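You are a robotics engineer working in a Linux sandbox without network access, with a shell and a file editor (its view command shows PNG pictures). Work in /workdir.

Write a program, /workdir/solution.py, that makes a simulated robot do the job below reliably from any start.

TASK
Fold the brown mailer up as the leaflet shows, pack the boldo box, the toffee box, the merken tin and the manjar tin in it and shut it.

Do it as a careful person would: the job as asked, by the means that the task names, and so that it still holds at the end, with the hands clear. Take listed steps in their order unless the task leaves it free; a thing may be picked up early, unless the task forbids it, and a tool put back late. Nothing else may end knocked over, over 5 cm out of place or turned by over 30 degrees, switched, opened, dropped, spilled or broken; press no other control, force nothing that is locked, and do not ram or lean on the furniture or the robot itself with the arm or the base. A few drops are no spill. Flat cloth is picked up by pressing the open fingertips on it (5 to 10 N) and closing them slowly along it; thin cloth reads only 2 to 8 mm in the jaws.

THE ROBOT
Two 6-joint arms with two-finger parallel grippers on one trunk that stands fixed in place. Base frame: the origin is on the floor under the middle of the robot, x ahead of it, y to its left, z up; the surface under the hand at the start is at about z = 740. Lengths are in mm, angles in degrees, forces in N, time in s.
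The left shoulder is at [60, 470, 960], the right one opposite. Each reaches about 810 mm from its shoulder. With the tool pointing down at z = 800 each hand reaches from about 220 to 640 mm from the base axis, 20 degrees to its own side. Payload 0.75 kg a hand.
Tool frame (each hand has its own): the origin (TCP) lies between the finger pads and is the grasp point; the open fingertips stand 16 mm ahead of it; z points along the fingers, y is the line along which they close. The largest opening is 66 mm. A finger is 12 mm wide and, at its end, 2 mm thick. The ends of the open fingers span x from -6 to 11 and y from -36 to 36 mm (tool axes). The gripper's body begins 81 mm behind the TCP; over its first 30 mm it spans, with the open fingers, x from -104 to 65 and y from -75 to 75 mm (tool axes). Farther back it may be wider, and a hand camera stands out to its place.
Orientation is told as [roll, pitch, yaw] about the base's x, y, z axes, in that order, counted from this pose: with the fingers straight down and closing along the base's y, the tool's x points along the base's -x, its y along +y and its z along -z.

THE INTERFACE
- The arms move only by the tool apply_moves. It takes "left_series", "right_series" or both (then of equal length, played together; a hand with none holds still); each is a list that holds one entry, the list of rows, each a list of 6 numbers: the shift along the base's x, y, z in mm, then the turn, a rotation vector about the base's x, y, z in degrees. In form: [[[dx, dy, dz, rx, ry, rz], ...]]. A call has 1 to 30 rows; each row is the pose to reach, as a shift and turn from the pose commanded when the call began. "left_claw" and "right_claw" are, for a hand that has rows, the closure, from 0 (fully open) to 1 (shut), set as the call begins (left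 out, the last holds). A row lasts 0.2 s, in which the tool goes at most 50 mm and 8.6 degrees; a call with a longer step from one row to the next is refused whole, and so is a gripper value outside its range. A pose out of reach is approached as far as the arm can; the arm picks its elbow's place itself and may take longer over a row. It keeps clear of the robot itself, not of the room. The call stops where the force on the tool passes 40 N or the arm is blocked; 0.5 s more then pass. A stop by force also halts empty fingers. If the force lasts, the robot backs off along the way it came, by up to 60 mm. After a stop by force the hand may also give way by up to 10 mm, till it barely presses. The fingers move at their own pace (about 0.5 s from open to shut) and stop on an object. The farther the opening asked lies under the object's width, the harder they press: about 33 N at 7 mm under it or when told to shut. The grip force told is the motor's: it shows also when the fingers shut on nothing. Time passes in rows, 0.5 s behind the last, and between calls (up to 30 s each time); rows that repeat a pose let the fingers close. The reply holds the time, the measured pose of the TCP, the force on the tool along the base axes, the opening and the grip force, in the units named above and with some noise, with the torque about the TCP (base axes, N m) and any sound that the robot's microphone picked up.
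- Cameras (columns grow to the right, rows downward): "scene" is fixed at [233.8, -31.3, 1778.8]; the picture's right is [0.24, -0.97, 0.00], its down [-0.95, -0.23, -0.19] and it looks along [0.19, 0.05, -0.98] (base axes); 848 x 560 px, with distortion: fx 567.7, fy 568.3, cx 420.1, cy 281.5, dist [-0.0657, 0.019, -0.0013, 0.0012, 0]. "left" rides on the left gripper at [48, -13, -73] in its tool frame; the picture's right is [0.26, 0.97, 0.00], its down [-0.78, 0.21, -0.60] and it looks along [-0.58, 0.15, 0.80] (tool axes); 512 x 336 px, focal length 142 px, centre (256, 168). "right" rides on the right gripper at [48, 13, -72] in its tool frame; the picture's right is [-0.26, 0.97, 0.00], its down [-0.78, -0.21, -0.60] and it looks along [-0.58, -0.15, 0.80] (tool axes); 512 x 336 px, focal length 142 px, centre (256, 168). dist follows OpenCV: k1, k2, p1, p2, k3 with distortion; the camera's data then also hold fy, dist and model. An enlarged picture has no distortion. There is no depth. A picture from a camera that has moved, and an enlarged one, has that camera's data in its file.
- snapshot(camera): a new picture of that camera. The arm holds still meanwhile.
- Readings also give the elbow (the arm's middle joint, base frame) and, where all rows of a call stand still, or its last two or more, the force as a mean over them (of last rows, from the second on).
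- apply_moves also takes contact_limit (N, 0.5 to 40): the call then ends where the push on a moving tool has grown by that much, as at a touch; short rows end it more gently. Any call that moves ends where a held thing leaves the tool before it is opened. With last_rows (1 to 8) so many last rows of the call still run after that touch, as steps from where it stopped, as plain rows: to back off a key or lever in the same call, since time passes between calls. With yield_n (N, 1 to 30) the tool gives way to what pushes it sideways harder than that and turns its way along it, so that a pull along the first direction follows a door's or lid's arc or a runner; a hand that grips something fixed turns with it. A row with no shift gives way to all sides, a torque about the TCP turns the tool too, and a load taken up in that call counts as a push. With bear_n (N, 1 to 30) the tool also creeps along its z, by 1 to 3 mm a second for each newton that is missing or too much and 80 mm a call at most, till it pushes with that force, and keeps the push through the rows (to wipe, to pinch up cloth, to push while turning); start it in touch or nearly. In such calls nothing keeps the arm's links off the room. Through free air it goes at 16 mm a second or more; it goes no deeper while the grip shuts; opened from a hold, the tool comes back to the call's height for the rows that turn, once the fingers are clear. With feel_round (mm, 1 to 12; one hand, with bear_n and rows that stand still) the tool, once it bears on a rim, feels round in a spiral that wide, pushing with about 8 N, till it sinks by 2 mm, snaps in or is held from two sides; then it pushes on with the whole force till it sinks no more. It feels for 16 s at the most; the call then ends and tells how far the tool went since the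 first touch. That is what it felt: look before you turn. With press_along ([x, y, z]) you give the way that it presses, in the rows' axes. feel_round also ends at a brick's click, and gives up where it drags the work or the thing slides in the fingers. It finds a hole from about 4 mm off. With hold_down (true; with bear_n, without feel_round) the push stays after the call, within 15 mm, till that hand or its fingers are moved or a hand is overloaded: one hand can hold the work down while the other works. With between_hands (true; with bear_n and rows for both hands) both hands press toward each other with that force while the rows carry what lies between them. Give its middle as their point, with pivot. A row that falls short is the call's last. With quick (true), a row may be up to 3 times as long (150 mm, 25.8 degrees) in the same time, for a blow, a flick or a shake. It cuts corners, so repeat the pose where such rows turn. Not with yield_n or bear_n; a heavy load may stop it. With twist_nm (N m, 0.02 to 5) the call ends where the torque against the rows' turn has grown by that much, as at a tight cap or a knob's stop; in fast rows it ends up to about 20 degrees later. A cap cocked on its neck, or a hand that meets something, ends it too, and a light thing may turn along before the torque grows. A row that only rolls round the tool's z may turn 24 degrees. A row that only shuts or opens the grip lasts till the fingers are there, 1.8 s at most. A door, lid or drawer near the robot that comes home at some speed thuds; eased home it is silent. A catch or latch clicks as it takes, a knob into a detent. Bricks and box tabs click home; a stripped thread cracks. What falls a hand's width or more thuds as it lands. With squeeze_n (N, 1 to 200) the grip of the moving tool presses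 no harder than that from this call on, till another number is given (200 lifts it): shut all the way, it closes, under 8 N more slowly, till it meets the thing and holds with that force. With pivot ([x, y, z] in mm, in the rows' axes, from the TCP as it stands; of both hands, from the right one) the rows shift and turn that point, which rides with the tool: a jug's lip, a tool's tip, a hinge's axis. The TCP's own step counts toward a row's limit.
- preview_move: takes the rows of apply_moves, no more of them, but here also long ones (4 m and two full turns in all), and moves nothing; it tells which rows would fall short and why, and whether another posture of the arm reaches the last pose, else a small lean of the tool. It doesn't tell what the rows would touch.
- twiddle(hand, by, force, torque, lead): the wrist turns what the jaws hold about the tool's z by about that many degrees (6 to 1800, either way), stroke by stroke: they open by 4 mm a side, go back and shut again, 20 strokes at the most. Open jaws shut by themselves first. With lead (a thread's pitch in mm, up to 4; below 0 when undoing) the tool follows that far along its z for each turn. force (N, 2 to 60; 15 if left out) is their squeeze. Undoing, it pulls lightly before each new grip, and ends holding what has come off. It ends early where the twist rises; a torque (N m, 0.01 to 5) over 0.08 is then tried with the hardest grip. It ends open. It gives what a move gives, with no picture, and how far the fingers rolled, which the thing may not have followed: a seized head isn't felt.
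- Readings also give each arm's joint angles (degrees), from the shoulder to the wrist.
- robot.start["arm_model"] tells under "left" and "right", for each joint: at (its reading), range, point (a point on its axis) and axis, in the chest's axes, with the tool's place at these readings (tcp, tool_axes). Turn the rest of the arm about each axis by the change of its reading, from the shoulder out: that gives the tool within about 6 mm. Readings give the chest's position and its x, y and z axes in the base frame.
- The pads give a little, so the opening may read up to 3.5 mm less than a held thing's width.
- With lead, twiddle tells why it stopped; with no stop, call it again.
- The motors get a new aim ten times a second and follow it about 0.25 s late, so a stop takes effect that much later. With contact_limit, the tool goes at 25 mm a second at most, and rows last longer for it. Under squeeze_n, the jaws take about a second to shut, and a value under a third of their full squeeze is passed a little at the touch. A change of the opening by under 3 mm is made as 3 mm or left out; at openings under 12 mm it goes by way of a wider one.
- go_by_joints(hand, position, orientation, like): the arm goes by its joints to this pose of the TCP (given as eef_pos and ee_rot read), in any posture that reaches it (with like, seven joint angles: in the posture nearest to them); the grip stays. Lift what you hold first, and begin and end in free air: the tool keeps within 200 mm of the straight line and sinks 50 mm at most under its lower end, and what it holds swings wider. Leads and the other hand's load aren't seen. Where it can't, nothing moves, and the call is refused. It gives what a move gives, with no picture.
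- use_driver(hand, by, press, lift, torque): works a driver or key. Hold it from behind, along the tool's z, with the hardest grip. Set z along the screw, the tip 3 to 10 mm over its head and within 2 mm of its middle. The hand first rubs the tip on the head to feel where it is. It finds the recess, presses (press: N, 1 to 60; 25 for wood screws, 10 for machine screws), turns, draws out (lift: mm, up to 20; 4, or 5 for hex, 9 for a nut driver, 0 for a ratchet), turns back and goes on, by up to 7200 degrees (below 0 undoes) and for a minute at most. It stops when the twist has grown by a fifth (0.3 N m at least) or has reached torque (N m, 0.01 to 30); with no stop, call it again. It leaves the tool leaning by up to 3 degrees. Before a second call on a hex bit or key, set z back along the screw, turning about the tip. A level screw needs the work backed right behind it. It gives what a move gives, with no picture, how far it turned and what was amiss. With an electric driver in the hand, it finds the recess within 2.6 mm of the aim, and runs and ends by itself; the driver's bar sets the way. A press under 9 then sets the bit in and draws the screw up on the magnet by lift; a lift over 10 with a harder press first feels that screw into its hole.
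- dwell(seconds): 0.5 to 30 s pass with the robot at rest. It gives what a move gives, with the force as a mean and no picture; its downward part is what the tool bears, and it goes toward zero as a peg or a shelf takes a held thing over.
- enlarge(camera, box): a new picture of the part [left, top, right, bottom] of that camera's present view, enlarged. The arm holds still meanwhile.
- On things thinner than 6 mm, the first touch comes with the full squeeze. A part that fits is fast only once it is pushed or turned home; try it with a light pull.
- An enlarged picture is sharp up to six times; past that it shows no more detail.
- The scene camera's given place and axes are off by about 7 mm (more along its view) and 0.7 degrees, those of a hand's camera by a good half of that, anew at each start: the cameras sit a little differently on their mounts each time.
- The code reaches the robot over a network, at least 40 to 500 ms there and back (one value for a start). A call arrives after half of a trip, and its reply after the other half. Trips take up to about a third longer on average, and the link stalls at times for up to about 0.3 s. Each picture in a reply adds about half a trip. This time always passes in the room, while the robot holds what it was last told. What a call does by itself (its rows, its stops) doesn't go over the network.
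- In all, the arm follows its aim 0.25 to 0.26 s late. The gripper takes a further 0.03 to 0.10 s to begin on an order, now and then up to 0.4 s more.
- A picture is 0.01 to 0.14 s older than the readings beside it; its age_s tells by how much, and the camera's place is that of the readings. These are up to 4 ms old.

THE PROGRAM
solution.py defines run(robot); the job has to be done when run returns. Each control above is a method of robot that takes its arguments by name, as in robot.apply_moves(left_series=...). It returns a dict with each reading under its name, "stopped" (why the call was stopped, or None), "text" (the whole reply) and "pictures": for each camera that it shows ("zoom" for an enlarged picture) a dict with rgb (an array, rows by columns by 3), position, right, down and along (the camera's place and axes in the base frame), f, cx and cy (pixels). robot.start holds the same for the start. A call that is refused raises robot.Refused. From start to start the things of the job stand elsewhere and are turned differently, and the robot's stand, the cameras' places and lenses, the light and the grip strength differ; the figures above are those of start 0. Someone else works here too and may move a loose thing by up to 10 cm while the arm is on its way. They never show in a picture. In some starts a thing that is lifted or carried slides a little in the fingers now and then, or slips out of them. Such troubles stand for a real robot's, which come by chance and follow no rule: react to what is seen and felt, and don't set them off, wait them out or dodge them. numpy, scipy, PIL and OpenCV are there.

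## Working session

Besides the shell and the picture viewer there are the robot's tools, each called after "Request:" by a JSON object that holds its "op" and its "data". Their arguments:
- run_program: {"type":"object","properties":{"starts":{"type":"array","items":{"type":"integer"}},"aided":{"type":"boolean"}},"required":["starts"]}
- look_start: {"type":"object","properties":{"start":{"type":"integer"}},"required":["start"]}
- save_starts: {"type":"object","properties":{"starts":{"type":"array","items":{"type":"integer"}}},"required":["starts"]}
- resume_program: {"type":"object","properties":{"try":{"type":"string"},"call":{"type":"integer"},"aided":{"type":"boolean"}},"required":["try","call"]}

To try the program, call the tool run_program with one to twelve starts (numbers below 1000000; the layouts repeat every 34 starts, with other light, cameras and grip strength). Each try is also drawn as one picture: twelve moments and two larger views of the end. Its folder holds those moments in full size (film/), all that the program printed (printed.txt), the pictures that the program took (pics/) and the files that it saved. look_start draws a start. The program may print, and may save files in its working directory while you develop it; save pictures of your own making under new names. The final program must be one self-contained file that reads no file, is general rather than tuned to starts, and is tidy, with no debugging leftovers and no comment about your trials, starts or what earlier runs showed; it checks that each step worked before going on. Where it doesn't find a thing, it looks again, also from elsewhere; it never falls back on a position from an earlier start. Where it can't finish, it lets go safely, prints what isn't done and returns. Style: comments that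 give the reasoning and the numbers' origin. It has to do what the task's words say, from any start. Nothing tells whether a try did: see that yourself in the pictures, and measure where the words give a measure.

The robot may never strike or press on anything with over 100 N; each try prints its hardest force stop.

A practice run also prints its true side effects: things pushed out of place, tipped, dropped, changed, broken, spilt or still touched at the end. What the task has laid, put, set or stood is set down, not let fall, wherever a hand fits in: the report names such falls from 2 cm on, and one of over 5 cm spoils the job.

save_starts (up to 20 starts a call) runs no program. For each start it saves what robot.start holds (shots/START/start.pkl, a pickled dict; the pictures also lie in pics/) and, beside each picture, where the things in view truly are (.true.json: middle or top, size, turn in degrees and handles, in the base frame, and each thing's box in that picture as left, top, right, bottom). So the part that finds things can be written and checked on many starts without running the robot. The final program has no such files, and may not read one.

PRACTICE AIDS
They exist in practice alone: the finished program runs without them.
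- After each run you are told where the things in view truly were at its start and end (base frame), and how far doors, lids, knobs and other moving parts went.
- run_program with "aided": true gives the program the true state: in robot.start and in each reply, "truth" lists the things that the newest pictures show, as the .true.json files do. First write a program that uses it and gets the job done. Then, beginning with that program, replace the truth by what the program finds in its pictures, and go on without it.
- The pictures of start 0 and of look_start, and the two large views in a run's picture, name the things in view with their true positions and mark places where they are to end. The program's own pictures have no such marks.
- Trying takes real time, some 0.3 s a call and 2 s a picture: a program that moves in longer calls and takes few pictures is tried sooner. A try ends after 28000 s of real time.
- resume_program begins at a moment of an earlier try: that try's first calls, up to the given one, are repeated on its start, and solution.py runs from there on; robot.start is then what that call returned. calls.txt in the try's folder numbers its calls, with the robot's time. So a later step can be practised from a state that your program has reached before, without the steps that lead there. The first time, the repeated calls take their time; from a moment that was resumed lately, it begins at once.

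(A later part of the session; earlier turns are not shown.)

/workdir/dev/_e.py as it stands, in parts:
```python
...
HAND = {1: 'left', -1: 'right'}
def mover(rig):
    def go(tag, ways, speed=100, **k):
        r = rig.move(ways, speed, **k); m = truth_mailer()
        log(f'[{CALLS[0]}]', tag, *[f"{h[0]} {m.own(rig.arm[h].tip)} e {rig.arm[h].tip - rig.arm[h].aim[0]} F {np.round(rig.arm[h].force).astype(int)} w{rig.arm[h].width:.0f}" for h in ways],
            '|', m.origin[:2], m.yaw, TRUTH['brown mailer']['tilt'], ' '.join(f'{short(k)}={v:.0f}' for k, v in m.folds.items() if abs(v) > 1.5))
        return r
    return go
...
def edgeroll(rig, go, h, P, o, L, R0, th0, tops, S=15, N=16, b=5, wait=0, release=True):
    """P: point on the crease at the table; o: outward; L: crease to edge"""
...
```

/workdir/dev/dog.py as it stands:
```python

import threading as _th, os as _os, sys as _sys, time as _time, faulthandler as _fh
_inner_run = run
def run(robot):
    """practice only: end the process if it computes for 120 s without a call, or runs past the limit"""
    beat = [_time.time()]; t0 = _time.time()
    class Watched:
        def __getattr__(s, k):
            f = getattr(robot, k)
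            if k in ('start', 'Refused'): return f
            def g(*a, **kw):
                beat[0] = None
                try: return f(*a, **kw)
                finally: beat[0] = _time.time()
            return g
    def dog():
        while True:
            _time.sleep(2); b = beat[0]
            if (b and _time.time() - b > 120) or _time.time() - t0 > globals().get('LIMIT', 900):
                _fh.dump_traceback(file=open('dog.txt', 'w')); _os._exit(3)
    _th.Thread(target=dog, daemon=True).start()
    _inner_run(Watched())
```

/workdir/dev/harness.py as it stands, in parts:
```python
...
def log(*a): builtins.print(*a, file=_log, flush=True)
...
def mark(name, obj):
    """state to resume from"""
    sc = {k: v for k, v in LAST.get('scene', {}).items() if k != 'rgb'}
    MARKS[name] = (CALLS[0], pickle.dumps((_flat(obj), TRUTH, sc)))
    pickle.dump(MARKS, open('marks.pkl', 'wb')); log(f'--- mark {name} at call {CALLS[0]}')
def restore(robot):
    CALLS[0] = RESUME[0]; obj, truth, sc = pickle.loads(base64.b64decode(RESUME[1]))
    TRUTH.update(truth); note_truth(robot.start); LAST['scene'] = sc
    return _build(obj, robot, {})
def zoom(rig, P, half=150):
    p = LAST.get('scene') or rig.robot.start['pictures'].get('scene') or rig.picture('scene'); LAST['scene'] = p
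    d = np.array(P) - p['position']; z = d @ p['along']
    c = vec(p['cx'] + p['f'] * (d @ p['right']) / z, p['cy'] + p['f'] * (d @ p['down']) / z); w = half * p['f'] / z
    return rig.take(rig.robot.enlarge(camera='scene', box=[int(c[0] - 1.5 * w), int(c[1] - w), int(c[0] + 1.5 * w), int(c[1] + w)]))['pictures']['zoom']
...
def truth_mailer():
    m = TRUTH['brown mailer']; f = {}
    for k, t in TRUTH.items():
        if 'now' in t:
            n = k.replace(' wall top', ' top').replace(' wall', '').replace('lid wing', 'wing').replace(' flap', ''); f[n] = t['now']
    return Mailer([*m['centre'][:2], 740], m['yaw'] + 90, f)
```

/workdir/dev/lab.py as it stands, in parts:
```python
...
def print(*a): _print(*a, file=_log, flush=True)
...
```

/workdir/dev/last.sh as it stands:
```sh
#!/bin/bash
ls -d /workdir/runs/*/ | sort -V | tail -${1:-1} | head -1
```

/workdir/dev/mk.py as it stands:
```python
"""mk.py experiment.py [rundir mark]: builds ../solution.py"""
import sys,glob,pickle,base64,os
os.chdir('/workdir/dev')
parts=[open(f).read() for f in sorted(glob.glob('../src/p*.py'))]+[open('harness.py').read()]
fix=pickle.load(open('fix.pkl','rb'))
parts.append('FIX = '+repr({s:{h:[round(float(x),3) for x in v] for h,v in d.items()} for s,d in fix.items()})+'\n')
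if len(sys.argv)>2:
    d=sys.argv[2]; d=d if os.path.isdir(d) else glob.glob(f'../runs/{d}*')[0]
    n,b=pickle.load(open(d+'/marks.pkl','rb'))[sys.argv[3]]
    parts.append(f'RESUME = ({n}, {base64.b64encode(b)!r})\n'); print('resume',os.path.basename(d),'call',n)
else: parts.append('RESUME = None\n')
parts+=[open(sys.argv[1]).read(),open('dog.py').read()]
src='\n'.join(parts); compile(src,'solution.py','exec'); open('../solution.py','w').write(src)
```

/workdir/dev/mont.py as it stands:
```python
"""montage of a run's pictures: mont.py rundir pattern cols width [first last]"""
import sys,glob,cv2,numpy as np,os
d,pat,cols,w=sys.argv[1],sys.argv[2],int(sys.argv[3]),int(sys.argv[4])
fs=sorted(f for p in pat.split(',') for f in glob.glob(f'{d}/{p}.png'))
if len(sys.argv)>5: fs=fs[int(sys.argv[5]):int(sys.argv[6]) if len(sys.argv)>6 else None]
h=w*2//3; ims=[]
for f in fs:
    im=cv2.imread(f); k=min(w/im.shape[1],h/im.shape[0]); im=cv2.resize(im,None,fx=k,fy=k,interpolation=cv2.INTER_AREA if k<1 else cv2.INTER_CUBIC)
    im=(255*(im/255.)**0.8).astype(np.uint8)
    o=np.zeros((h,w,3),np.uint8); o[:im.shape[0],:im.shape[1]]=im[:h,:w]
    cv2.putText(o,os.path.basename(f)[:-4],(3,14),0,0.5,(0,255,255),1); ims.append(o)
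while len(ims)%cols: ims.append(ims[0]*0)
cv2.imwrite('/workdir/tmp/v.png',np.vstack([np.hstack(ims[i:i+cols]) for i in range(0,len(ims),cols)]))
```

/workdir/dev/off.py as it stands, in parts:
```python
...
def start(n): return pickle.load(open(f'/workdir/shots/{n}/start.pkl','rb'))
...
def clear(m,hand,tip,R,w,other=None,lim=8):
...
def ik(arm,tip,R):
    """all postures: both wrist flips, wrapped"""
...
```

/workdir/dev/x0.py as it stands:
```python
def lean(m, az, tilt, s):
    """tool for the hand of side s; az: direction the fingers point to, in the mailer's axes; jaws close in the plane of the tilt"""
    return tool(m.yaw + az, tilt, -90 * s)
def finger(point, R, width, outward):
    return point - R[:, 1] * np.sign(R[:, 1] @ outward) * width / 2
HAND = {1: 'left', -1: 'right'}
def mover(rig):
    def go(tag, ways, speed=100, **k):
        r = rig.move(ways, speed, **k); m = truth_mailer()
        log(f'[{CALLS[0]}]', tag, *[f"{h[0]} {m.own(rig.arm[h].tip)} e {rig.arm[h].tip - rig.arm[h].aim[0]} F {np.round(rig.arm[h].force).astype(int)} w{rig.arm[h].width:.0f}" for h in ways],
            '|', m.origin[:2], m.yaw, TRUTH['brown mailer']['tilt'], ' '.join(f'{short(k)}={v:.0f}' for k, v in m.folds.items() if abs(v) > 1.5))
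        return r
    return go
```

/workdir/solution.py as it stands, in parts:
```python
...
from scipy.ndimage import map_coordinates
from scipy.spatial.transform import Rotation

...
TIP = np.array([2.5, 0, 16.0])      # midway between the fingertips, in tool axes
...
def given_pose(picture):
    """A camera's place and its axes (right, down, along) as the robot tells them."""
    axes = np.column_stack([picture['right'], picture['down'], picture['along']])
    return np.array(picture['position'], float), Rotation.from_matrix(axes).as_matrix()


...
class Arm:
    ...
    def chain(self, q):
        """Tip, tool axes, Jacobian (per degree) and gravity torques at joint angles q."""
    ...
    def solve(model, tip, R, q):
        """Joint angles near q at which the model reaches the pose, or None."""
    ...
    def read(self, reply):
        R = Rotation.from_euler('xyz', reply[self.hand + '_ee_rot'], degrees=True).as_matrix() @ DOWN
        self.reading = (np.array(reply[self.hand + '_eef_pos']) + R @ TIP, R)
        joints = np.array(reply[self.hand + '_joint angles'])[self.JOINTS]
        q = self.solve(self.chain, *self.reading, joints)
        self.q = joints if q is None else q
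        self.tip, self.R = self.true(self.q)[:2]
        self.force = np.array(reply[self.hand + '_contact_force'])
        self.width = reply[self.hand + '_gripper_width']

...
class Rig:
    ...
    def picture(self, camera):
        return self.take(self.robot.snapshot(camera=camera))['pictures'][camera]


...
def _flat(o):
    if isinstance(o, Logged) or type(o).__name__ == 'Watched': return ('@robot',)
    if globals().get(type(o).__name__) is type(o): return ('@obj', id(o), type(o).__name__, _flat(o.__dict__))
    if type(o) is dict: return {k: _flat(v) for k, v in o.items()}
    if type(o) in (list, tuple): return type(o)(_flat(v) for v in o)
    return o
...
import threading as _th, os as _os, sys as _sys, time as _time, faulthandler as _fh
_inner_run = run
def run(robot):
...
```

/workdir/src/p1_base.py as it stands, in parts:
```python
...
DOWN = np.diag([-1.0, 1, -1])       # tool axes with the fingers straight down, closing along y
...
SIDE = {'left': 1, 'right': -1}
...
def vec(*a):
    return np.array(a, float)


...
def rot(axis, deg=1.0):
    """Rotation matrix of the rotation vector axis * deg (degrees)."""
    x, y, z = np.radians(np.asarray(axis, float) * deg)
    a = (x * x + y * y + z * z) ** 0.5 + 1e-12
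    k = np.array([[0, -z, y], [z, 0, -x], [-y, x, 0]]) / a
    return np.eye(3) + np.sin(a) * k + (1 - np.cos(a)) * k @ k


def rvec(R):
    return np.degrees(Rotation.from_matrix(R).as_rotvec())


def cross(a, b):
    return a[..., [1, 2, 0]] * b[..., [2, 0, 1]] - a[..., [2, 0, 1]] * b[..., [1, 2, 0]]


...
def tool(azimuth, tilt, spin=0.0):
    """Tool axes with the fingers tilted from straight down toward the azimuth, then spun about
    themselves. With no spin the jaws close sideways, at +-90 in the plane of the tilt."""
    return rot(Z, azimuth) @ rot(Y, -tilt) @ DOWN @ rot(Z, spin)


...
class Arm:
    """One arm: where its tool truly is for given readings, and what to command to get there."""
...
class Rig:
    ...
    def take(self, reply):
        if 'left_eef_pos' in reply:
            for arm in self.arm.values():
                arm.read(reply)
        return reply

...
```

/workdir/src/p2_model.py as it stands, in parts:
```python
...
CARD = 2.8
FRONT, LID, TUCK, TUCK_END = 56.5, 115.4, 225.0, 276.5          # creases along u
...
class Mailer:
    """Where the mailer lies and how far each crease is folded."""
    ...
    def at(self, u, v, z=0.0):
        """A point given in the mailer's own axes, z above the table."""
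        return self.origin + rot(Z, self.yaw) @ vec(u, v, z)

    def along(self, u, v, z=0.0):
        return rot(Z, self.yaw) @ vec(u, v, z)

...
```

View /workdir/tmp/v.png

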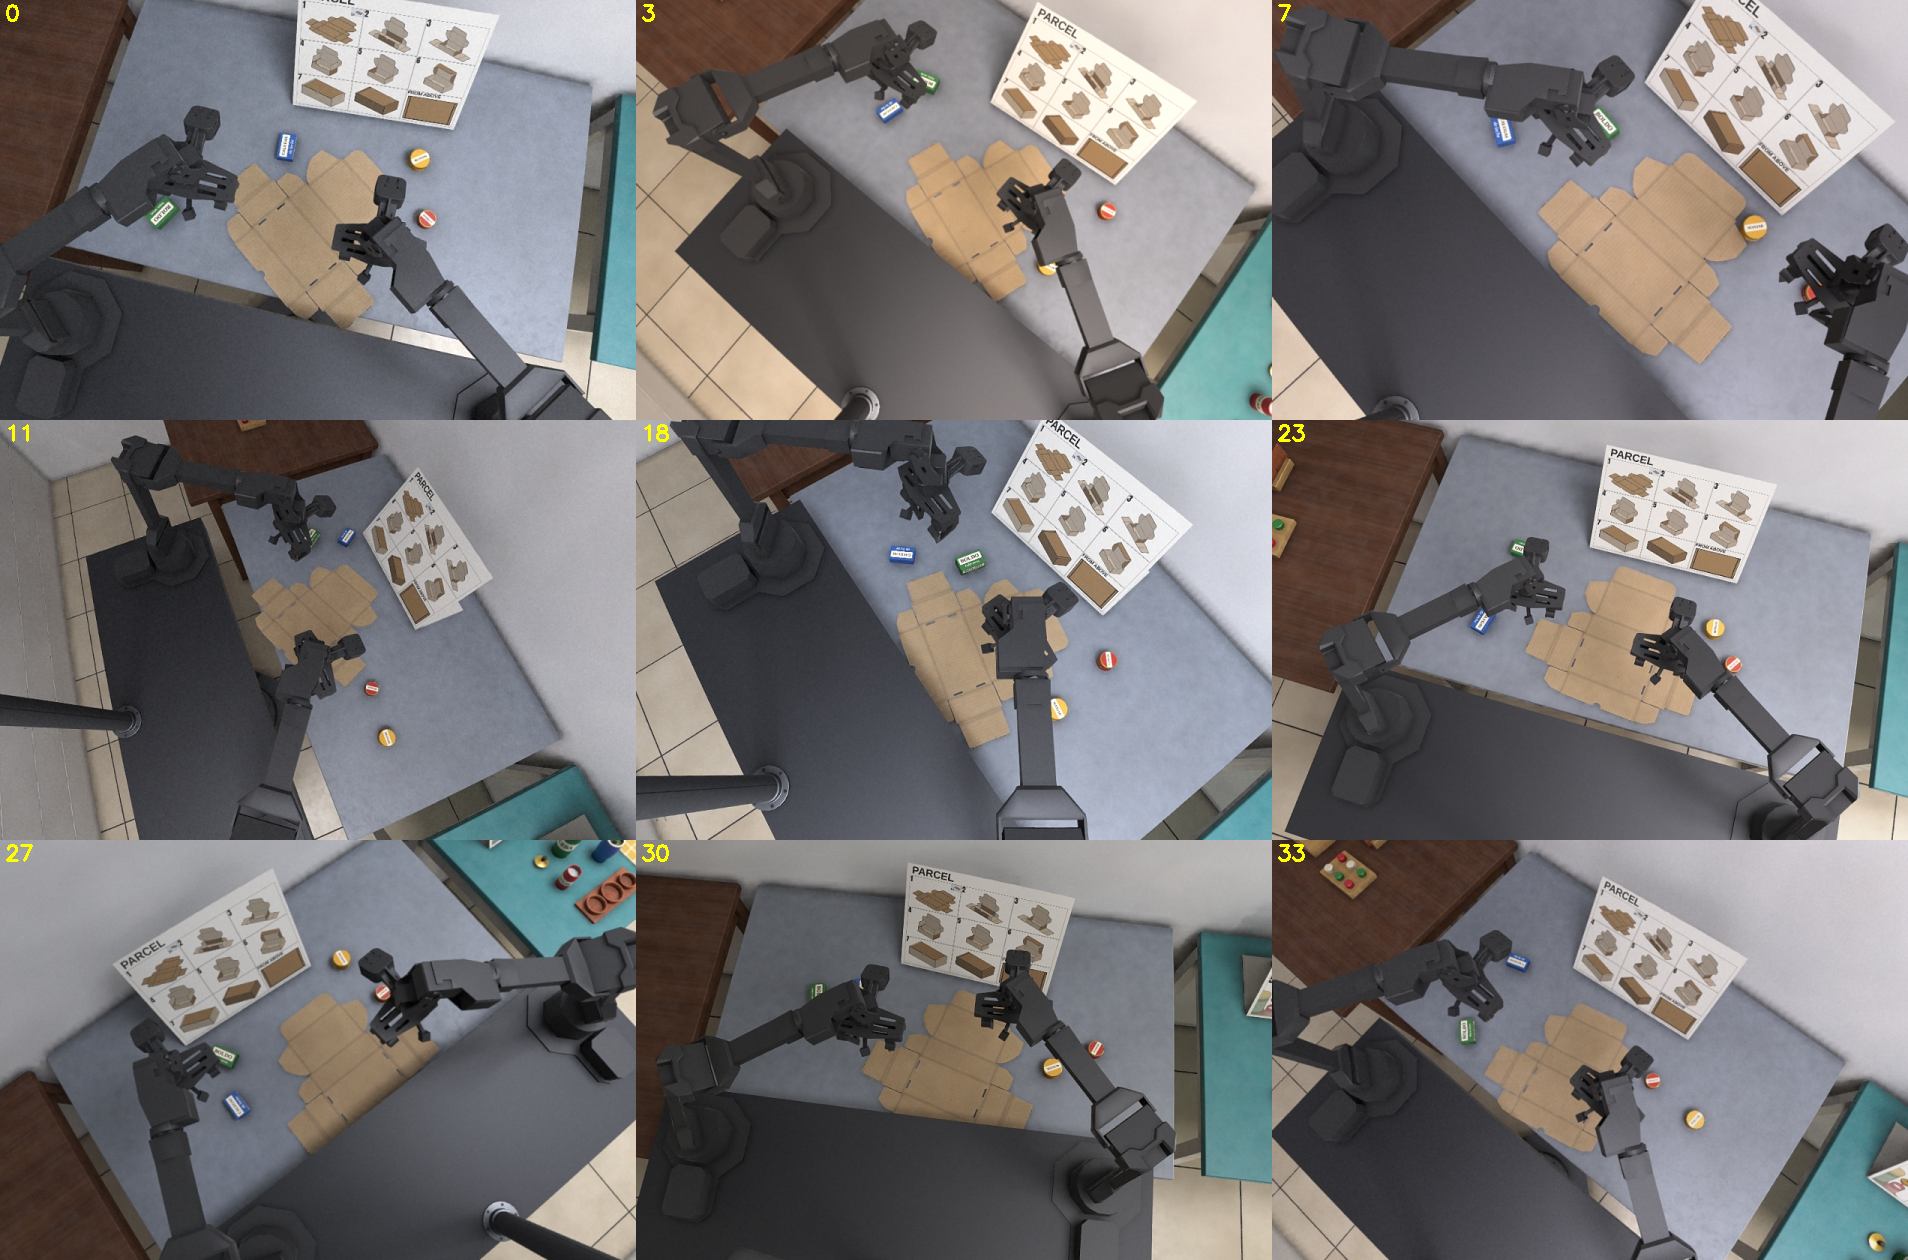

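```bash
cd /workdir/dev; cat >> x2.py <<'E'
def drag(rig, go, m, goal, N=8):
    def ways(f): return {h: f(s) for h, s in SIDE.items()}
    def P(k, s, z, push=0): return (k.at(25, 130 * s, z), tool(k.yaw - 90 * s, 12, 90 * s), -push * Z)
    go('above', ways(lambda s: [P(m, s, 70), P(m, s, 15)]), 200, claw=ways(lambda s: 1), free=True)
    go('press', ways(lambda s: [P(m, s, CARD), P(m, s, CARD, N)]), 50)
    mids = [Mailer(m.origin + k * (goal.origin - m.origin), m.yaw + k * (goal.yaw - m.yaw)) for k in np.linspace(0, 1, 7)[1:]]
    go('drag', ways(lambda s: [P(k, s, CARD, N) for k in mids]), 50)
    go('up', ways(lambda s: [P(goal, s, CARD), P(goal, s, 90)]), 80)
def sideroll(rig, go, s, m, e, th0, tops, tau=35, v=118, r=38, N=6, wait=0, w0=40):
    h = HAND[s]; a = cross(m.along(e, 0), Z); H = m.at(e * FRONT, s * v, 1.4); R0 = rot(m.along(1, 0), -s * tau) @ tool(m.yaw, 0, -90 * s)
    def pose(th, push=0, back=0):
        T = rot(a, th - 90); return (H + T @ (r * Z - back * R0[:, 2]), T @ R0, -push * Z)
    go('over', {h: [pose(80, 0, 130), pose(th0, 0, 90)]}, 200, claw={h: 1 - w0 / 66}, squeeze_n=200, free=[h])
    go('in', {h: [pose(th0)]}, 60, free=[h])
    go('shut', {h: [pose(th0)]}, 25, claw={h: 1}, hold=4)
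    th = th0
    for t in tops:
        if go(f'roll{t}', {h: [pose(x, N) for x in np.linspace(th, t, 5)[1:]]}, 60): break
        th = t; log('      T', LAST['r'][h + '_wrist_torque'], 'rot err', rvec(rig.arm[h].R @ rig.arm[h].aim[1].T), rig.arm[h].q)
    rig.take(rig.robot.dwell(seconds=wait)); go('held', {h: [pose(th, N)]})
    go('back', {h: [pose(x, N) for x in np.linspace(th, 86, 8)[1:]] + [pose(86)]}, 60)
    go('open', {h: [pose(84)]}, 60, claw={h: 1 - 30 / 66}, hold=3)
    go('out', {h: [pose(84, 0, 90)]}, 100)
def park(go, h): go('park', {h: [(vec(330, 380 * SIDE[h], 940), DOWN)]}, 250)
E
cat > e18.py <<'E'
LIMIT = 900
@guarded
def run(robot):
    rig = restore(robot); go = mover(rig); m = truth_mailer()
    drag(rig, go, m, Mailer((340, 20, 740), -8)); mark('drag', rig)
    s = -1; W = HAND[s]; park(go, 'left')
    m = truth_mailer()
    edgeroll(rig, go, W, m.at(FRONT, 118 * s), m.along(1, 0), 55, tool(m.yaw, 0, 90 * s), 0, (30, 54), wait=15)
    mark('b1', rig); m = truth_mailer()
    edgeroll(rig, go, W, m.at(FRONT, 130 * s), m.along(1, 0), 53, rot(m.along(1, 0), -s * 15) @ tool(m.yaw, 0, 90 * s), m.folds['back'], (30, 54), wait=15)
    mark('b2', rig)
    zoom(rig, m.at(0, 0, 50), 200)
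E
cat x0.py x1.py x2.py e18.py > _e.py; python3 mk.py _e.py 028 park
```

```text
resume 028_start23 call 2
```

Request:
{"op": "resume_program", "data": {"try": "028_start23", "call": 2, "aided": true}}

```text
start 23: the program ran to its end; ended at 2 s after 0 calls; force stops 0; side effects: none; picture: runs/043_start23/film.png
truly, at the start (base frame, mm): brown mailer middle [358.0, -11.0, 741.0], turned -96.0 degrees; boldo box middle [606.0, 305.0, 755.0], turned 84.0 degrees; brown mailer inside top [362.0, -12.0, 743.0], turned -96.0 degrees; toffee box middle [384.0, 352.0, 751.0], turned 166.0 degrees; merken tin middle [440.0, -312.0, 755.0], turned -35.0 degrees; manjar tin middle [524.0, -247.0, 755.0], turned -176.0 degrees; brown mailer left inner wall middle [379.0, 186.0, 741.0], turned to 0.0 degrees (shut 90.0, open 0.0); brown mailer right outer wall middle [343.0, -143.0, 741.0], turned to -0.0 degrees (shut 90.0, open 0.0); brown mailer left wall top middle [376.0, 154.0, 741.0], turned to 0.0 degrees (shut 90.0, open 0.0); brown mailer right wall top middle [340.0, -176.0, 741.0], turned to 0.0 degrees (shut 90.0, open 0.0); brown mailer right front ear middle [260.0, -126.0, 741.0], turned to -0.0 degrees (shut 90.0, open 0.0); brown mailer left outer wall middle [372.0, 121.0, 741.0], turned to -0.0 degrees (shut 90.0, open 0.0); brown mailer right inner wall middle [336.0, -208.0, 741.0], turned to 0.0 degrees (shut 90.0, open 0.0); brown mailer right back ear middle [428.0, -145.0, 741.0], turned to 0.0 degrees (shut 90.0, open 0.0); brown mailer left front ear middle [287.0, 122.0, 741.0], turned to -0.0 degrees (shut 90.0, open 0.0); brown mailer left back ear middle [455.0, 104.0, 741.0], turned to 0.0 degrees (shut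 90.0, open 0.0)
truly, at the end (base frame, mm): brown mailer middle [358.0, -11.0, 741.0], turned -96.0 degrees; boldo box middle [606.0, 305.0, 755.0], turned 84.0 degrees; brown mailer inside top [362.0, -12.0, 743.0], turned -96.0 degrees; toffee box middle [384.0, 352.0, 751.0], turned 166.0 degrees; merken tin middle [440.0, -312.0, 755.0], turned -35.0 degrees; manjar tin middle [524.0, -247.0, 755.0], turned -176.0 degrees; brown mailer right inner wall middle [336.0, -208.0, 741.0], turned to 0.0 degrees (shut 90.0, open 0.0); brown mailer right wall top middle [340.0, -176.0, 741.0], turned to 0.0 degrees (shut 90.0, open 0.0); brown mailer left inner wall middle [379.0, 186.0, 741.0], turned to 0.0 degrees (shut 90.0, open 0.0); brown mailer left wall top middle [376.0, 154.0, 741.0], turned to 0.0 degrees (shut 90.0, open 0.0); brown mailer right outer wall middle [343.0, -143.0, 741.0], turned to -0.0 degrees (shut 90.0, open 0.0); brown mailer left front ear middle [287.0, 122.0, 741.0], turned to -0.0 degrees (shut 90.0, open 0.0); brown mailer left outer wall middle [372.0, 121.0, 741.0], turned to -0.0 degrees (shut 90.0, open 0.0); brown mailer right back ear middle [428.0, -145.0, 741.0], turned to 0.0 degrees (shut 90.0, open 0.0); brown mailer right front ear middle [260.0, -126.0, 741.0], turned to -0.0 degrees (shut 90.0, open 0.0); brown mailer left back ear middle [455.0, 104.0, 741.0], turned to 0.0 degrees (shut 90.0, open 0.0)
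truly, parts that move: brown mailer left inner wall turns from 90 (shut) to 0 (open) degrees: 0 at the start, 0 to 0 on the way, 0 at the end; brown mailer right outer wall turns from 90 (shut) to 0 (open) degrees: -0 at the start, -0 to -0 on the way, -0 at the end; brown mailer left wall top turns from 90 (shut) to 0 (open) degrees: 0 at the start, 0 to 0 on the way, 0 at the end; brown mailer right wall top turns from 90 (shut) to 0 (open) degrees: 0 at the start, 0 to 0 on the way, 0 at the end; brown mailer right front ear turns from 90 (shut) to 0 (open) degrees: -0 at the start, -0 to -0 on the way, -0 at the end; brown mailer left outer wall turns from 90 (shut) to 0 (open) degrees: -0 at the start, -0 to -0 on the way, -0 at the end; brown mailer right inner wall turns from 90 (shut) to 0 (open) degrees: 0 at the start, 0 to 0 on the way, 0 at the end; brown mailer right back ear turns from 90 (shut) to 0 (open) degrees: 0 at the start, 0 to 0 on the way, 0 at the end
EXC rows = self.plan(ways, speed)
  File "solution.py", line 228, in plan
    raise Failed(f'the {h} hand cannot reach {np.round(pose[0])}')
<run_path>.Failed: the left hand cannot reach [387. 136. 823.]
```

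```bash
cd /workdir; cat $(dev/last.sh)/log.txt
```

```text
Traceback (most recent call last):
  File "solution.py", line 425, in run
    try: f(Logged(robot))
         ~^^^^^^^^^^^^^^^
  File "solution.py", line 557, in run
    drag(rig, go, m, Mailer((340, 20, 740), -8)); mark('drag', rig)
    ~~~~^^^^^^^^^^^^^^^^^^^^^^^^^^^^^^^^^^^^^^^^
  File "solution.py", line 532, in drag
    go('above', ways(lambda s: [P(m, s, 70), P(m, s, 15)]), 200, claw=ways(lambda s: 1), free=True)
    ~~^^^^^^^^^^^^^^^^^^^^^^^^^^^^^^^^^^^^^^^^^^^^^^^^^^^^^^^^^^^^^^^^^^^^^^^^^^^^^^^^^^^^^^^^^^^^^
  File "solution.py", line 447, in go
    r = rig.move(ways, speed, **k); m = truth_mailer()
  File "solution.py", line 237, in move
    rows = self.plan(ways, speed)
  File "solution.py", line 228, in plan
    raise Failed(f'the {h} hand cannot reach {np.round(pose[0])}')
<run_path>.Failed: the left hand cannot reach [387. 136. 823.]
```

```bash
cd /workdir/dev; cat > dry.py <<'E'
"""dry run of ../solution.py (a resume build) on a kinematic stand-in; catches exceptions and reach errors"""
import os,pickle,base64,copy,sys
os.makedirs('/workdir/tmp/dry',exist_ok=True); os.chdir('/workdir/tmp/dry')
G={'__name__':'sol'}; exec(compile(open('/workdir/solution.py').read(),'solution.py','exec'),G); globals().update({k:G[k] for k in ('np','Rotation','rot','DOWN','TIP','HANDS')})
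class Fake:
    class Refused(Exception): pass
    def __init__(s):
        o=G['_build'](pickle.loads(base64.b64decode(G['RESUME'][1]))[0],None,{}); rig=getattr(o,'rig',o); s.arm=rig.arm
        s.cmd={h:(a.command[0]-a.command[1]@TIP,a.command[1]) for h,a in s.arm.items()}; s.w={h:a.width for h,a in s.arm.items()}; s.q={h:a.q for h,a in s.arm.items()}
        s.start=s.reply()
    def reply(s):
        r={'text':'','stopped':None,'pictures':{k:{'position':np.array([0,0,1700.]),'along':np.array([0,0,-1.]),'right':np.array([0,-1.,0]),'down':np.array([-1.,0,0]),'f':500,'cx':0,'cy':0,'rgb':np.zeros((336,512,3),'u1')} for k in('scene','zoom','left','right')}}
        for h,a in s.arm.items():
            p,R=a.chain(s.q[h])[:2]; r[h+'_eef_pos']=p-R@TIP; r[h+'_ee_rot']=Rotation.from_matrix(R@DOWN.T).as_euler('xyz',degrees=True)
            r[h+'_joint angles']=np.insert(s.q[h],2,0); r[h+'_contact_force']=[0,0,0]; r[h+'_wrist_torque']=[0,0,0]; r[h+'_gripper_width']=s.w[h]; r[h+'_grip_force']=0
        return r
    def apply_moves(s,**k):
        for h,a in s.arm.items():
            if h+'_series' not in k: continue
            p0,R0=s.cmd[h]
            for row in np.array(k[h+'_series'][0]):
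                p,R=p0+row[:3],rot(row[3:])@R0; q=a.solve(a.chain,p+R@TIP+8*np.array([0,0,1]),R,s.q[h])
                if q is None: print('no ik',h,p); continue
                if np.abs(q-s.q[h]).max()>25: print('fast joints',h,np.round(s.q[h]),np.round(q))
                s.q[h]=q
            s.cmd[h]=(p,R)
            if h+'_claw' in k: s.w[h]=66*(1-k[h+'_claw'])
        return s.reply()
    def __getattr__(s,k): return lambda *a,**kw: s.reply()
G['_inner_run'](Fake())
L=open('log.txt').read().split('\n'); print('\n'.join(l[:150] for l in L[-(4 if any('Traceback' in l or 'Error' in l or 'Failed' in l for l in L) else 2):])); print([l.split()[1] for l in L if l.startswith('[')][-3:])
E
cat > b.sh <<'E'
#!/bin/bash
# b.sh eNN run mark
cd /workdir/dev; cat x[0-9].py $1.py > _e.py; python3 mk.py _e.py $2 $3 && timeout 300 python3 dry.py
E
chmod +x b.sh; sed -i 's/tool(k.yaw - 90 \* s, 12, 90 \* s)/lean(k, -90 * s, 12, s)/' x2.py; ./b.sh e18 028 park
```

```text
resume 028_start23 call 2
fast joints right [ 47.  32. 113. -71.  18.  23.] [ 49.  34. 115. -96.  22.  49.]
--- mark b2 at call 33

['back', 'open', 'up']
```

Request:
{"op": "resume_program", "data": {"try": "028_start23", "call": 2, "aided": true}}

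```text
start 23: the program ran to its end; ended at 89 s after 32 calls; force stops 0; side effects: none; picture: runs/044_start23/film.png
truly, at the start (base frame, mm): brown mailer middle [358.0, -11.0, 741.0], turned -96.0 degrees; boldo box middle [606.0, 305.0, 755.0], turned 84.0 degrees; brown mailer inside top [362.0, -12.0, 743.0], turned -96.0 degrees; toffee box middle [384.0, 352.0, 751.0], turned 166.0 degrees; merken tin middle [440.0, -312.0, 755.0], turned -35.0 degrees; manjar tin middle [524.0, -247.0, 755.0], turned -176.0 degrees; brown mailer left inner wall middle [379.0, 186.0, 741.0], turned to 0.0 degrees (shut 90.0, open 0.0); brown mailer right outer wall middle [343.0, -143.0, 741.0], turned to -0.0 degrees (shut 90.0, open 0.0); brown mailer left wall top middle [376.0, 154.0, 741.0], turned to 0.0 degrees (shut 90.0, open 0.0); brown mailer right wall top middle [340.0, -176.0, 741.0], turned to 0.0 degrees (shut 90.0, open 0.0); brown mailer right front ear middle [260.0, -126.0, 741.0], turned to -0.0 degrees (shut 90.0, open 0.0); brown mailer left outer wall middle [372.0, 121.0, 741.0], turned to -0.0 degrees (shut 90.0, open 0.0); brown mailer right inner wall middle [336.0, -208.0, 741.0], turned to 0.0 degrees (shut 90.0, open 0.0); brown mailer right back ear middle [428.0, -145.0, 741.0], turned to 0.0 degrees (shut 90.0, open 0.0); brown mailer left front ear middle [287.0, 122.0, 741.0], turned to -0.0 degrees (shut 90.0, open 0.0); brown mailer left back ear middle [455.0, 104.0, 741.0], turned to 0.0 degrees (shut 90.0, open 0.0)
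truly, at the end (base frame, mm): brown mailer middle [299.0, -2.0, 751.0], turned -99.0 degrees; boldo box middle [606.0, 305.0, 755.0], turned 84.0 degrees; brown mailer inside top [303.0, -3.0, 752.0], turned -99.0 degrees; toffee box middle [384.0, 352.0, 751.0], turned 166.0 degrees; merken tin middle [440.0, -312.0, 755.0], turned -35.0 degrees; manjar tin middle [524.0, -247.0, 755.0], turned -176.0 degrees; brown mailer right back ear middle [363.0, -138.0, 742.0], turned to -0.1 degrees (shut 90.0, open 0.0); brown mailer right outer wall middle [279.0, -133.0, 752.0], turned to 1.2 degrees (shut 90.0, open 0.0); brown mailer right wall top middle [274.0, -166.0, 753.0], turned to 0.2 degrees (shut 90.0, open 0.0); brown mailer right inner wall middle [269.0, -198.0, 754.0], turned to 0.3 degrees (shut 90.0, open 0.0); brown mailer right lid wing middle [450.0, -140.0, 742.0], turned to 0.1 degrees (shut 90.0, open 0.0); brown mailer back wall middle [383.0, -15.0, 742.0], turned to 10.0 degrees (shut 90.0, open 0.0); brown mailer right front ear middle [198.0, -113.0, 766.0], turned to -0.5 degrees (shut 90.0, open 0.0); brown mailer lid middle [467.0, -28.0, 742.0], turned to -0.0 degrees (shut 90.0, open 0.0); brown mailer front wall middle [215.0, 11.0, 766.0], turned to -0.1 degrees (shut 90.0, open 0.0); brown mailer tuck flap middle [546.0, -40.0, 742.0], turned to 0.0 degrees (shut 90.0, open 0.0)
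truly, parts that move: brown mailer left inner wall turns from 90 (shut) to 0 (open) degrees: 0 at the start, 0 to 0 on the way, -0 at the end; brown mailer right outer wall turns from 90 (shut) to 0 (open) degrees: -0 at the start, -6.3 to 3.1 on the way, 1.2 at the end; brown mailer left wall top turns from 90 (shut) to 0 (open) degrees: 0 at the start, 0 to 0.2 on the way, 0.2 at the end; brown mailer right wall top turns from 90 (shut) to 0 (open) degrees: 0 at the start, 0 to 1 on the way, 0.2 at the end; brown mailer right front ear turns from 90 (shut) to 0 (open) degrees: -0 at the start, -0.5 to 0.1 on the way, -0.5 at the end; brown mailer left outer wall turns from 90 (shut) to 0 (open) degrees: -0 at the start, -0 to -0 on the way, -0 at the end; brown mailer right inner wall turns from 90 (shut) to 0 (open) degrees: 0 at the start, 0 to 0.8 on the way, 0.3 at the end; brown mailer right back ear turns from 90 (shut) to 0 (open) degrees: 0 at the start, -4.3 to 4 on the way, -0.1 at the end
```

```bash
cd /workdir; cat $(dev/last.sh)/log.txt
```

```text
[3] above l [ 24.7 130.3  16.2] e [-0.3  0.3  1.2] F [ 1 -1  3] w0 r [  24.  -129.8   15.1] e [-1.   0.3  0.1] F [1 1 4] w0 | [358. -11.] -6.0 0 
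[4] press l [ 25.8 131.3   2.5] e [ 0.9  1.2 -0.3] F [ 0  0 13] w0 r [  23.3 -130.2    3.6] e [-1.7  0.   0.8] F [-9 -8 20] w0 | [358. -11.] -6.0 0 
[5] drag l [ 21.3 134.9   2.9] e [ 2.2 -1.7  0.1] F [10 -9 -1] w0 r [  24.3 -130.2    3.8] e [18.2 -8.6  1. ] F [ -2 -10  15] w0 | [352.  11.] -5.0 0 
[6] up l [ 22.1 135.3  88.1] e [ 1.9  0.6 -1.9] F [ 0  0 -7] w0 r [   7.2 -124.    85.8] e [ 0.7  1.1 -4.2] F [ 1  0 -8] w0 | [351.  13.] -5.0 0 
--- mark drag at call 6
[7] park l [-49.3 364.6 197.3] e [ 3.7  0.6 -2.7] F [10 -3  0] w0 | [351.  13.] -5.0 0 
[8] over r [  89.2 -118.1   89.8] e [ 0.5 -0.1 -2. ] F [-13 -11   1] w64 | [351.  13.] -5.0 0 
[9] above r [  86.4 -117.7   20.9] e [ 2.   0.1 -1.1] F [2 2 3] w64 | [351.  13.] -5.0 0 
[10] pre r [  83.9 -118.4    9.6] e [ 0.2 -0.5 -0.4] F [14 14 -6] w64 | [351.  13.] -5.0 0 
[11] down r [  85.1 -118.3    2.5] e [ 1.9 -0.5  0.5] F [ 5  5 19] w63 | [351.  13.] -5.0 0 
[12] shut r [  86.  -117.3    1.7] e [ 2.6 -1.7 -0.4] F [12 10  2] w52 | [349.  11.] -5.0 0 
[13] roll30 r [  82.2 -117.3   15.9] e [-0.2 -1.5 -0.7] F [6 6 7] w51 | [348.  11.] -5.0 0 b=30 Rbear=-2
      T [-0.04, 0.58, -0.28] rot err [ 0.5  0.4 -0.8]
[14] roll54 r [  75.  -116.2   25.6] e [ 0.5 -0.5  0.5] F [ 0  2 20] w51 | [348.  11.] -5.0 0 b=54 Rbear=-4
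      T [0.4, 0.7, 0.04] rot err [ 0.6  0.  -0.9]
[17] held r [  74.7 -116.2   25.6] e [ 0.2 -0.5  0.6] F [ 0  0 20] w51 | [348.  11.] -5.0 0 b=55 Rbear=-4
[18] back r [  82.  -115.    17.4] e [-0.4 -0.3 -0.3] F [ 2  4 -3] w52 | [347.  10.] -5.0 0 b=33 Rbear=-2
[19] open r [  84.6 -116.6   21.5] e [1.4 0.2 0.8] F [ 4  5 -8] w62 | [345.  11.] -4.0 0 b=29 Rbear=-2 Rout=-2
[20] up r [  85.3 -112.8   73.9] e [-0.9 -0.4 -4.8] F [ 6 10 -8] w62 | [313.  15.] -8.0 10 b=28 Rout=-6
--- mark b1 at call 20
[21] over r [  79.9 -120.4   92.9] e [-0.1  0.7 -1.7] F [-8 -9  0] w62 | [313.   6.] -8.0 37 b=26 Rbear=4 Rout=-5
[22] above r [  91.1 -108.2   46.1] e [-1.4  0.9 -3.4] F [2 1 5] w62 | [301.  -3.] -9.0 13 b=22 lid=-2
[23] pre r [  88.1 -109.1   14.5] e [-1.5 -0.5  1.9] F [2 2 4] w62 | [304.  -4.] -9.0 21 b=22
[24] down r [  87.7 -109.3    4.7] e [-1.9 -0.6  0.1] F [-5 -4 20] w59 | [304.  -4.] -9.0 22 b=22 Rout=3
[25] shut r [  86.  -110.9    5.2] e [ 0.7 -1.4  0.6] F [7 5 5] w41 | [305.  -3.] -9.0 22 b=22 Rout=2
[26] roll30 r [  82.1 -108.5   15.9] e [-1.   1.1 -0. ] F [-4 -4 20] w39 | [304.  -3.] -9.0 22 b=22 Rout=3
      T [0.19, 0.67, 0.12] rot err [0.  0.5 0.4]
[27] roll54 r [  78.8 -108.    20.9] e [-1.4  2.2 -1.1] F [-2  2 17] w38 | [300.  -2.] -9.0 5 b=5
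      T [-0.03, 0.52, -0.2] rot err [-0.   0.5  0.7]
[30] held r [  79.4 -106.7   20.9] e [-1.6  2.4 -1.1] F [-1  1 17] w38 | [299.  -3.] -9.0 5 b=5
[31] back r [  88.7 -107.9   13.2] e [1.5 1.8 1.2] F [-3 -2 -2] w40 | [300.  -2.] -9.0 10 b=10
[32] open r [  91.5 -108.    15.4] e [1.9 1.4 1.1] F [ 1  0 -7] w48 | [299.  -2.] -9.0 10 b=10
[33] up r [  67.2 -110.8   79.3] e [ 1.6 -1.   0.5] F [ 6  8 -6] w48 | [299.  -2.] -9.0 10 b=10
--- mark b2 at call 33
```

```bash
cd /workdir; d=$(dev/last.sh); ls $d/film; sed -n 17,24p $d/calls.txt | cut -c1-150; python3 dev/mont.py $d 'film/*' 3 640 3 9
```

```text
00_0s.png
01_2s.png
02_8s.png
03_24s.png
04_35s.png
05_42s.png
06_47s.png
07_53s.png
08_60s.png
09_78s.png
10_85s.png
11_89s.png
17 45.4 s apply_moves
18 47.5 s apply_moves
19 49.3 s apply_moves
20 51.0 s apply_moves
21 53.1 s apply_moves
22 54.3 s apply_moves
23 56.0 s apply_moves
24 57.9 s apply_moves
```

View /workdir/tmp/v.png

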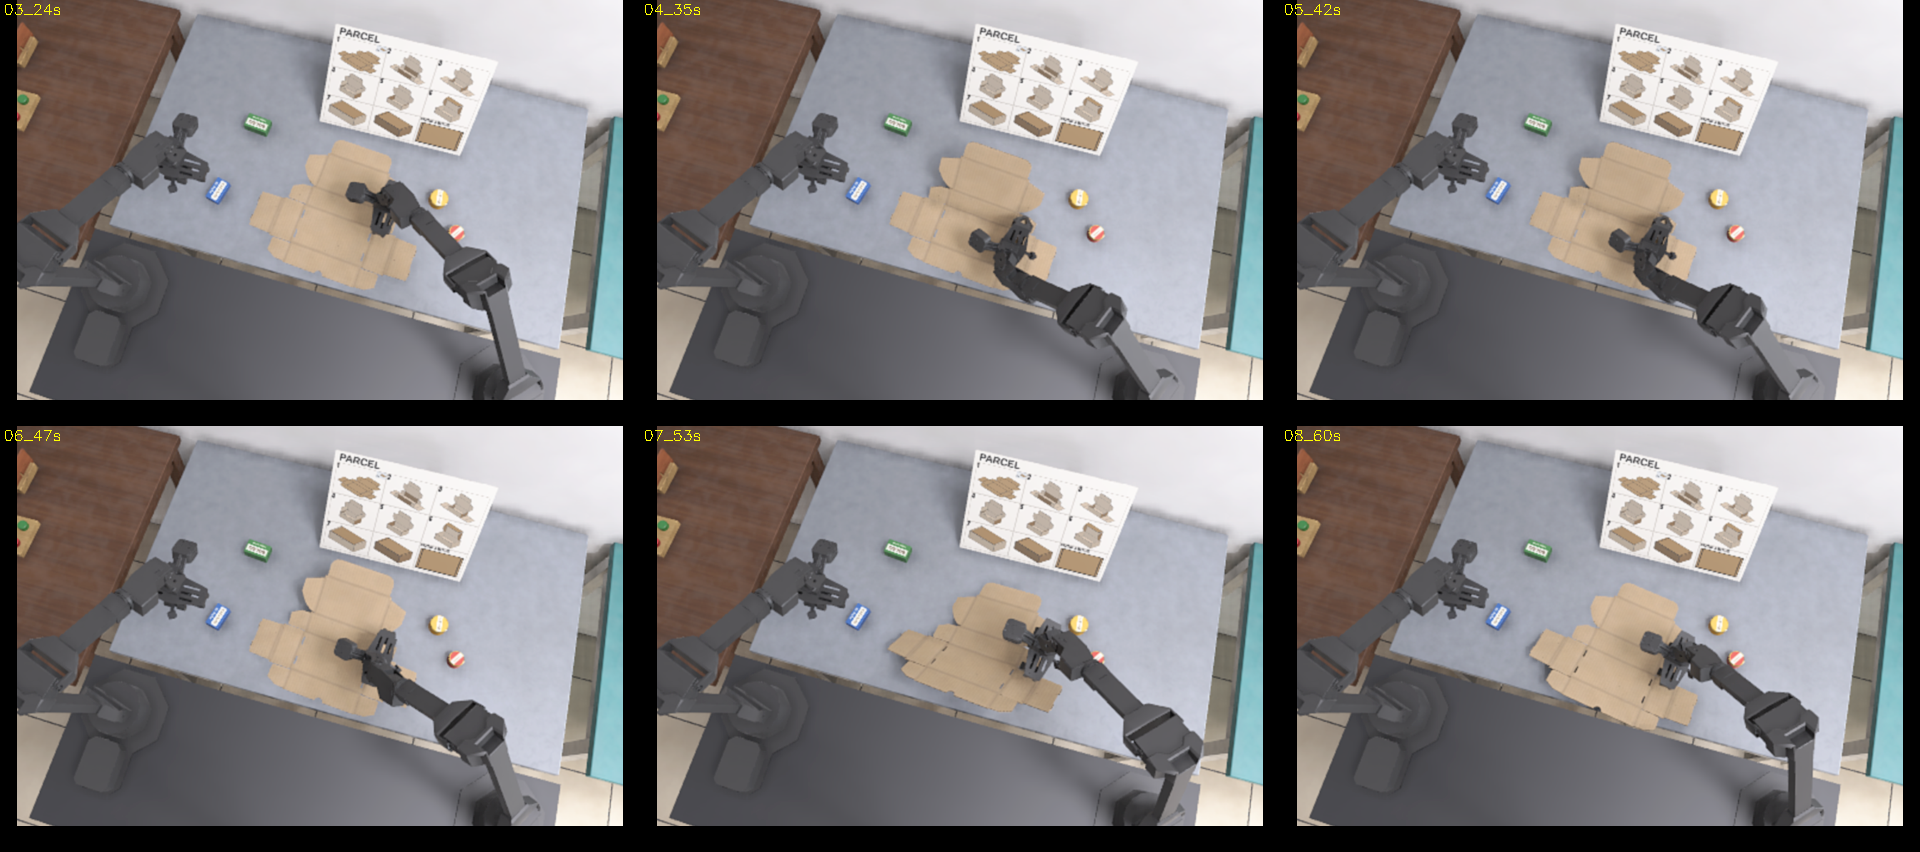

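```bash
cd /workdir/dev; cat > _t.py <<'E'
exec(open('off.py').read())
st=start(23)
def fpose(m,s,e,th,tau,v,r,back=0):
    o=m.along(e,0); a=cross(o,Z); T=rot(a,th-90); H=m.at(e*FRONT,s*v,1.4); R=T@rot(m.along(1,0),-s*tau)@tool(m.yaw,0,-90*s)
    return H+T@(r*Z)-back*R[:,2], R
s=1;h='left';arm=Arm(h,st); print(arm.range.tolist())
m=Mailer((340,20,740),-8,{'back':30})
for tau,v,r in ((35,120,38),(35,128,38),(30,128,38),(42,124,38)):
  for th,w in ((38,24),(42,34),(46,44),(52,60)):
    p,R=fpose(m,s,1,th,tau,v,r); print(tau,v,r,th,w,ik(arm,p,R)[:1],clear(m,h,p,R,w,lim=6))
print()
for tau,v,r in ((35,120,38),(30,128,38),(25,128,38),(25,120,30)):
  for e,name,oth in ((1,'back',{'front':30}),(-1,'front',{'back':85})):
    for th in (125,142):
        m=Mailer((380,20,740),-8,{name:th}|oth); p,R=fpose(m,s,e,th,tau,v,r)
        c=', '.join(k for k in clear(m,h,p,R,3).split(', ') if not (k.startswith('fing') and (name in k or (e==1 and 'wing' in k))))
        print(tau,v,r,name,th,ik(arm,p,R)[:1],c)
m=Mailer((380,20,740),-8,{'front':30,'back':85})
for th,w in ((38,24),(46,44),(52,60)):
    p,R=fpose(m,s,-1,th,35,120,38); print(th,w,ik(arm,p,R)[:2],clear(m,h,p,R,w,lim=6))
E
timeout 500 python3 _t.py
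```

```text
[[-175.0, 175.0], [-104.0, 70.0], [2.0, 178.0], [-175.0, 175.0], [-105.0, 126.0], [-175.0, 175.0]]
35 120 38 38 24 [array([ 24,  99, -13,  57, 119, 141])] fing-/left back ear 3, fing-/left wing -5, rail/table -2, cube/left wing -9
35 120 38 42 34 [array([ 24,  71,  42,  47, 100, 116])] fing-/left back ear 4, fing-/left wing -8, cube/left wing -0
35 120 38 46 44 [array([ 24, 105, -28,  56, 120, 143])] fing-/left back ear 6, fing-/left wing -12
35 120 38 52 60 [array([ 25,  60,  58,  44,  88, 106])] fing-/left wing -13
35 128 38 38 24 [array([ 23, 100, -15,  57, 121, 142])] fing-/left back ear 3, fing-/left wing -4, rail/table -2, cube/left wing -7
35 128 38 42 34 [array([ 23,  70,  44,  47, 100, 115])] fing-/left back ear 5, fing-/left wing -5, cube/left wing 1
35 128 38 46 44 [array([ 24, 105, -30,  56, 121, 143])] fing-/left back ear 6, fing-/left wing -5
35 128 38 52 60 [array([ 24, 108, -38,  54, 121, 143])] fing-/left wing -5
30 128 38 38 24 [array([ 24,  93,  -2,  51, 120, 135])] fing-/left back ear 3, fing-/left wing -4, rail/table 2, cube/left wing -9
30 128 38 42 34 [array([ 25,  98, -15,  52, 122, 139])] fing-/left back ear 5, fing-/left wing -7, cube/left wing -0
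30 128 38 46 44 [array([ 25,  68,  44,  42,  99, 114])] fing-/left back ear 6, fing-/left wing -9
30 128 38 52 60 [array([ 26,  61,  55,  40,  91, 109])] fing-/left wing -10
42 124 38 38 24 [array([ 22,  71,  46,  53,  98, 115])] fing-/left back ear 3, fing-/left wing 2, rail/table -8, cube/left wing -4
42 124 38 42 34 [array([ 22, 108, -31,  63, 118, 147])] fing-/left back ear 4, fing-/left wing 4, rail/table -0, cube/left wing 2
42 124 38 46 44 [array([ 22,  64,  58,  51,  90, 107])] fing-/left back ear 6, fing-/left wing 4
42 124 38 52 60 [array([ 23,  59,  65,  50,  84, 101])] fing-/left wing 1

35 120 38 back 125 [array([ 34,  32, 119, 133,  25, -24])] cube/left wing -1
35 120 38 back 142 [array([ 38,  37, 127, 166,  45, -62])] rail/table -2, rail/left front ear -2, cube/left wing -1
35 120 38 front 125 [array([27, 46, 88, 47, 73, 95])] cube/left wing 7
35 120 38 front 142 [array([ 26,  58,  71,  48,  91, 107])] rail/table -2, rail/left back ear 5, cube/left back ear 8, cube/left wing -9
30 128 38 back 125 [array([ 36,  31, 120, 140,  19, -29])] cube/left wing -1
30 128 38 back 142 [array([ 40,  36, 128, 175,  42, -67])] rail/table 2, rail/left front ear -0, cube/left wing -1
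30 128 38 front 125 [array([28, 46, 85, 41, 75, 98])] cube/left wing 7
30 128 38 front 142 [array([ 26,  59,  68,  44,  94, 109])] rail/table 2, rail/left back ear 8, cube/left wing -10
25 128 38 back 125 [array([ 39,  30, 119, 154,  13, -39])] rail/left wing 1, cube/left wing -1
25 128 38 back 142 [array([  43,   35,  127, -174,   39,  -74])] rail/table 6, rail/left front ear -2, rail/left wing 1, cube/left wing -1
25 128 38 front 125 [array([ 29,  47,  82,  37,  77, 102])] cube/left wing 7
25 128 38 front 142 [array([ 28,  61,  63,  40,  97, 111])] fing-/left back ear 7, rail/table 6, rail/left back ear 7, cube/left back ear 5, cube/left wing -15
25 120 30 back 125 [array([ 39,  32, 117, 155,  13, -41])] rail/left wing -7, cube/lid 5, cube/left wing -1
25 120 30 back 142 [array([  44,   37,  125, -173,   38,  -74])] rail/table 1, rail/left front ear -3, rail/left wing -7, cube/lid 5, cube/left wing -1
25 120 30 front 125 [array([ 31,  47,  82,  37,  76, 102])] 
25 120 30 front 142 [array([ 29,  61,  65,  41,  95, 111])] fing-/left back ear 7, rail/table 1, rail/left back ear -0, cube/back 2, cube/lid 6, cube/left back ear 2, cube/left wing -18
38 24 [array([  53,   35,  145, -177,   60,  -66]), array([ 53,  35, 145,   3, -60, 114])] fing+/left front ear 3, rail/table -2
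46 44 [array([ 50,  29, 144, 176,  47, -59]), array([ 50,  29, 144,  -4, -47, 121])] fing+/left front ear 6
52 60 [array([ 47,  26, 142, 168,  38, -51]), array([ 47,  26, 142, -12, -38, 129])] 
```

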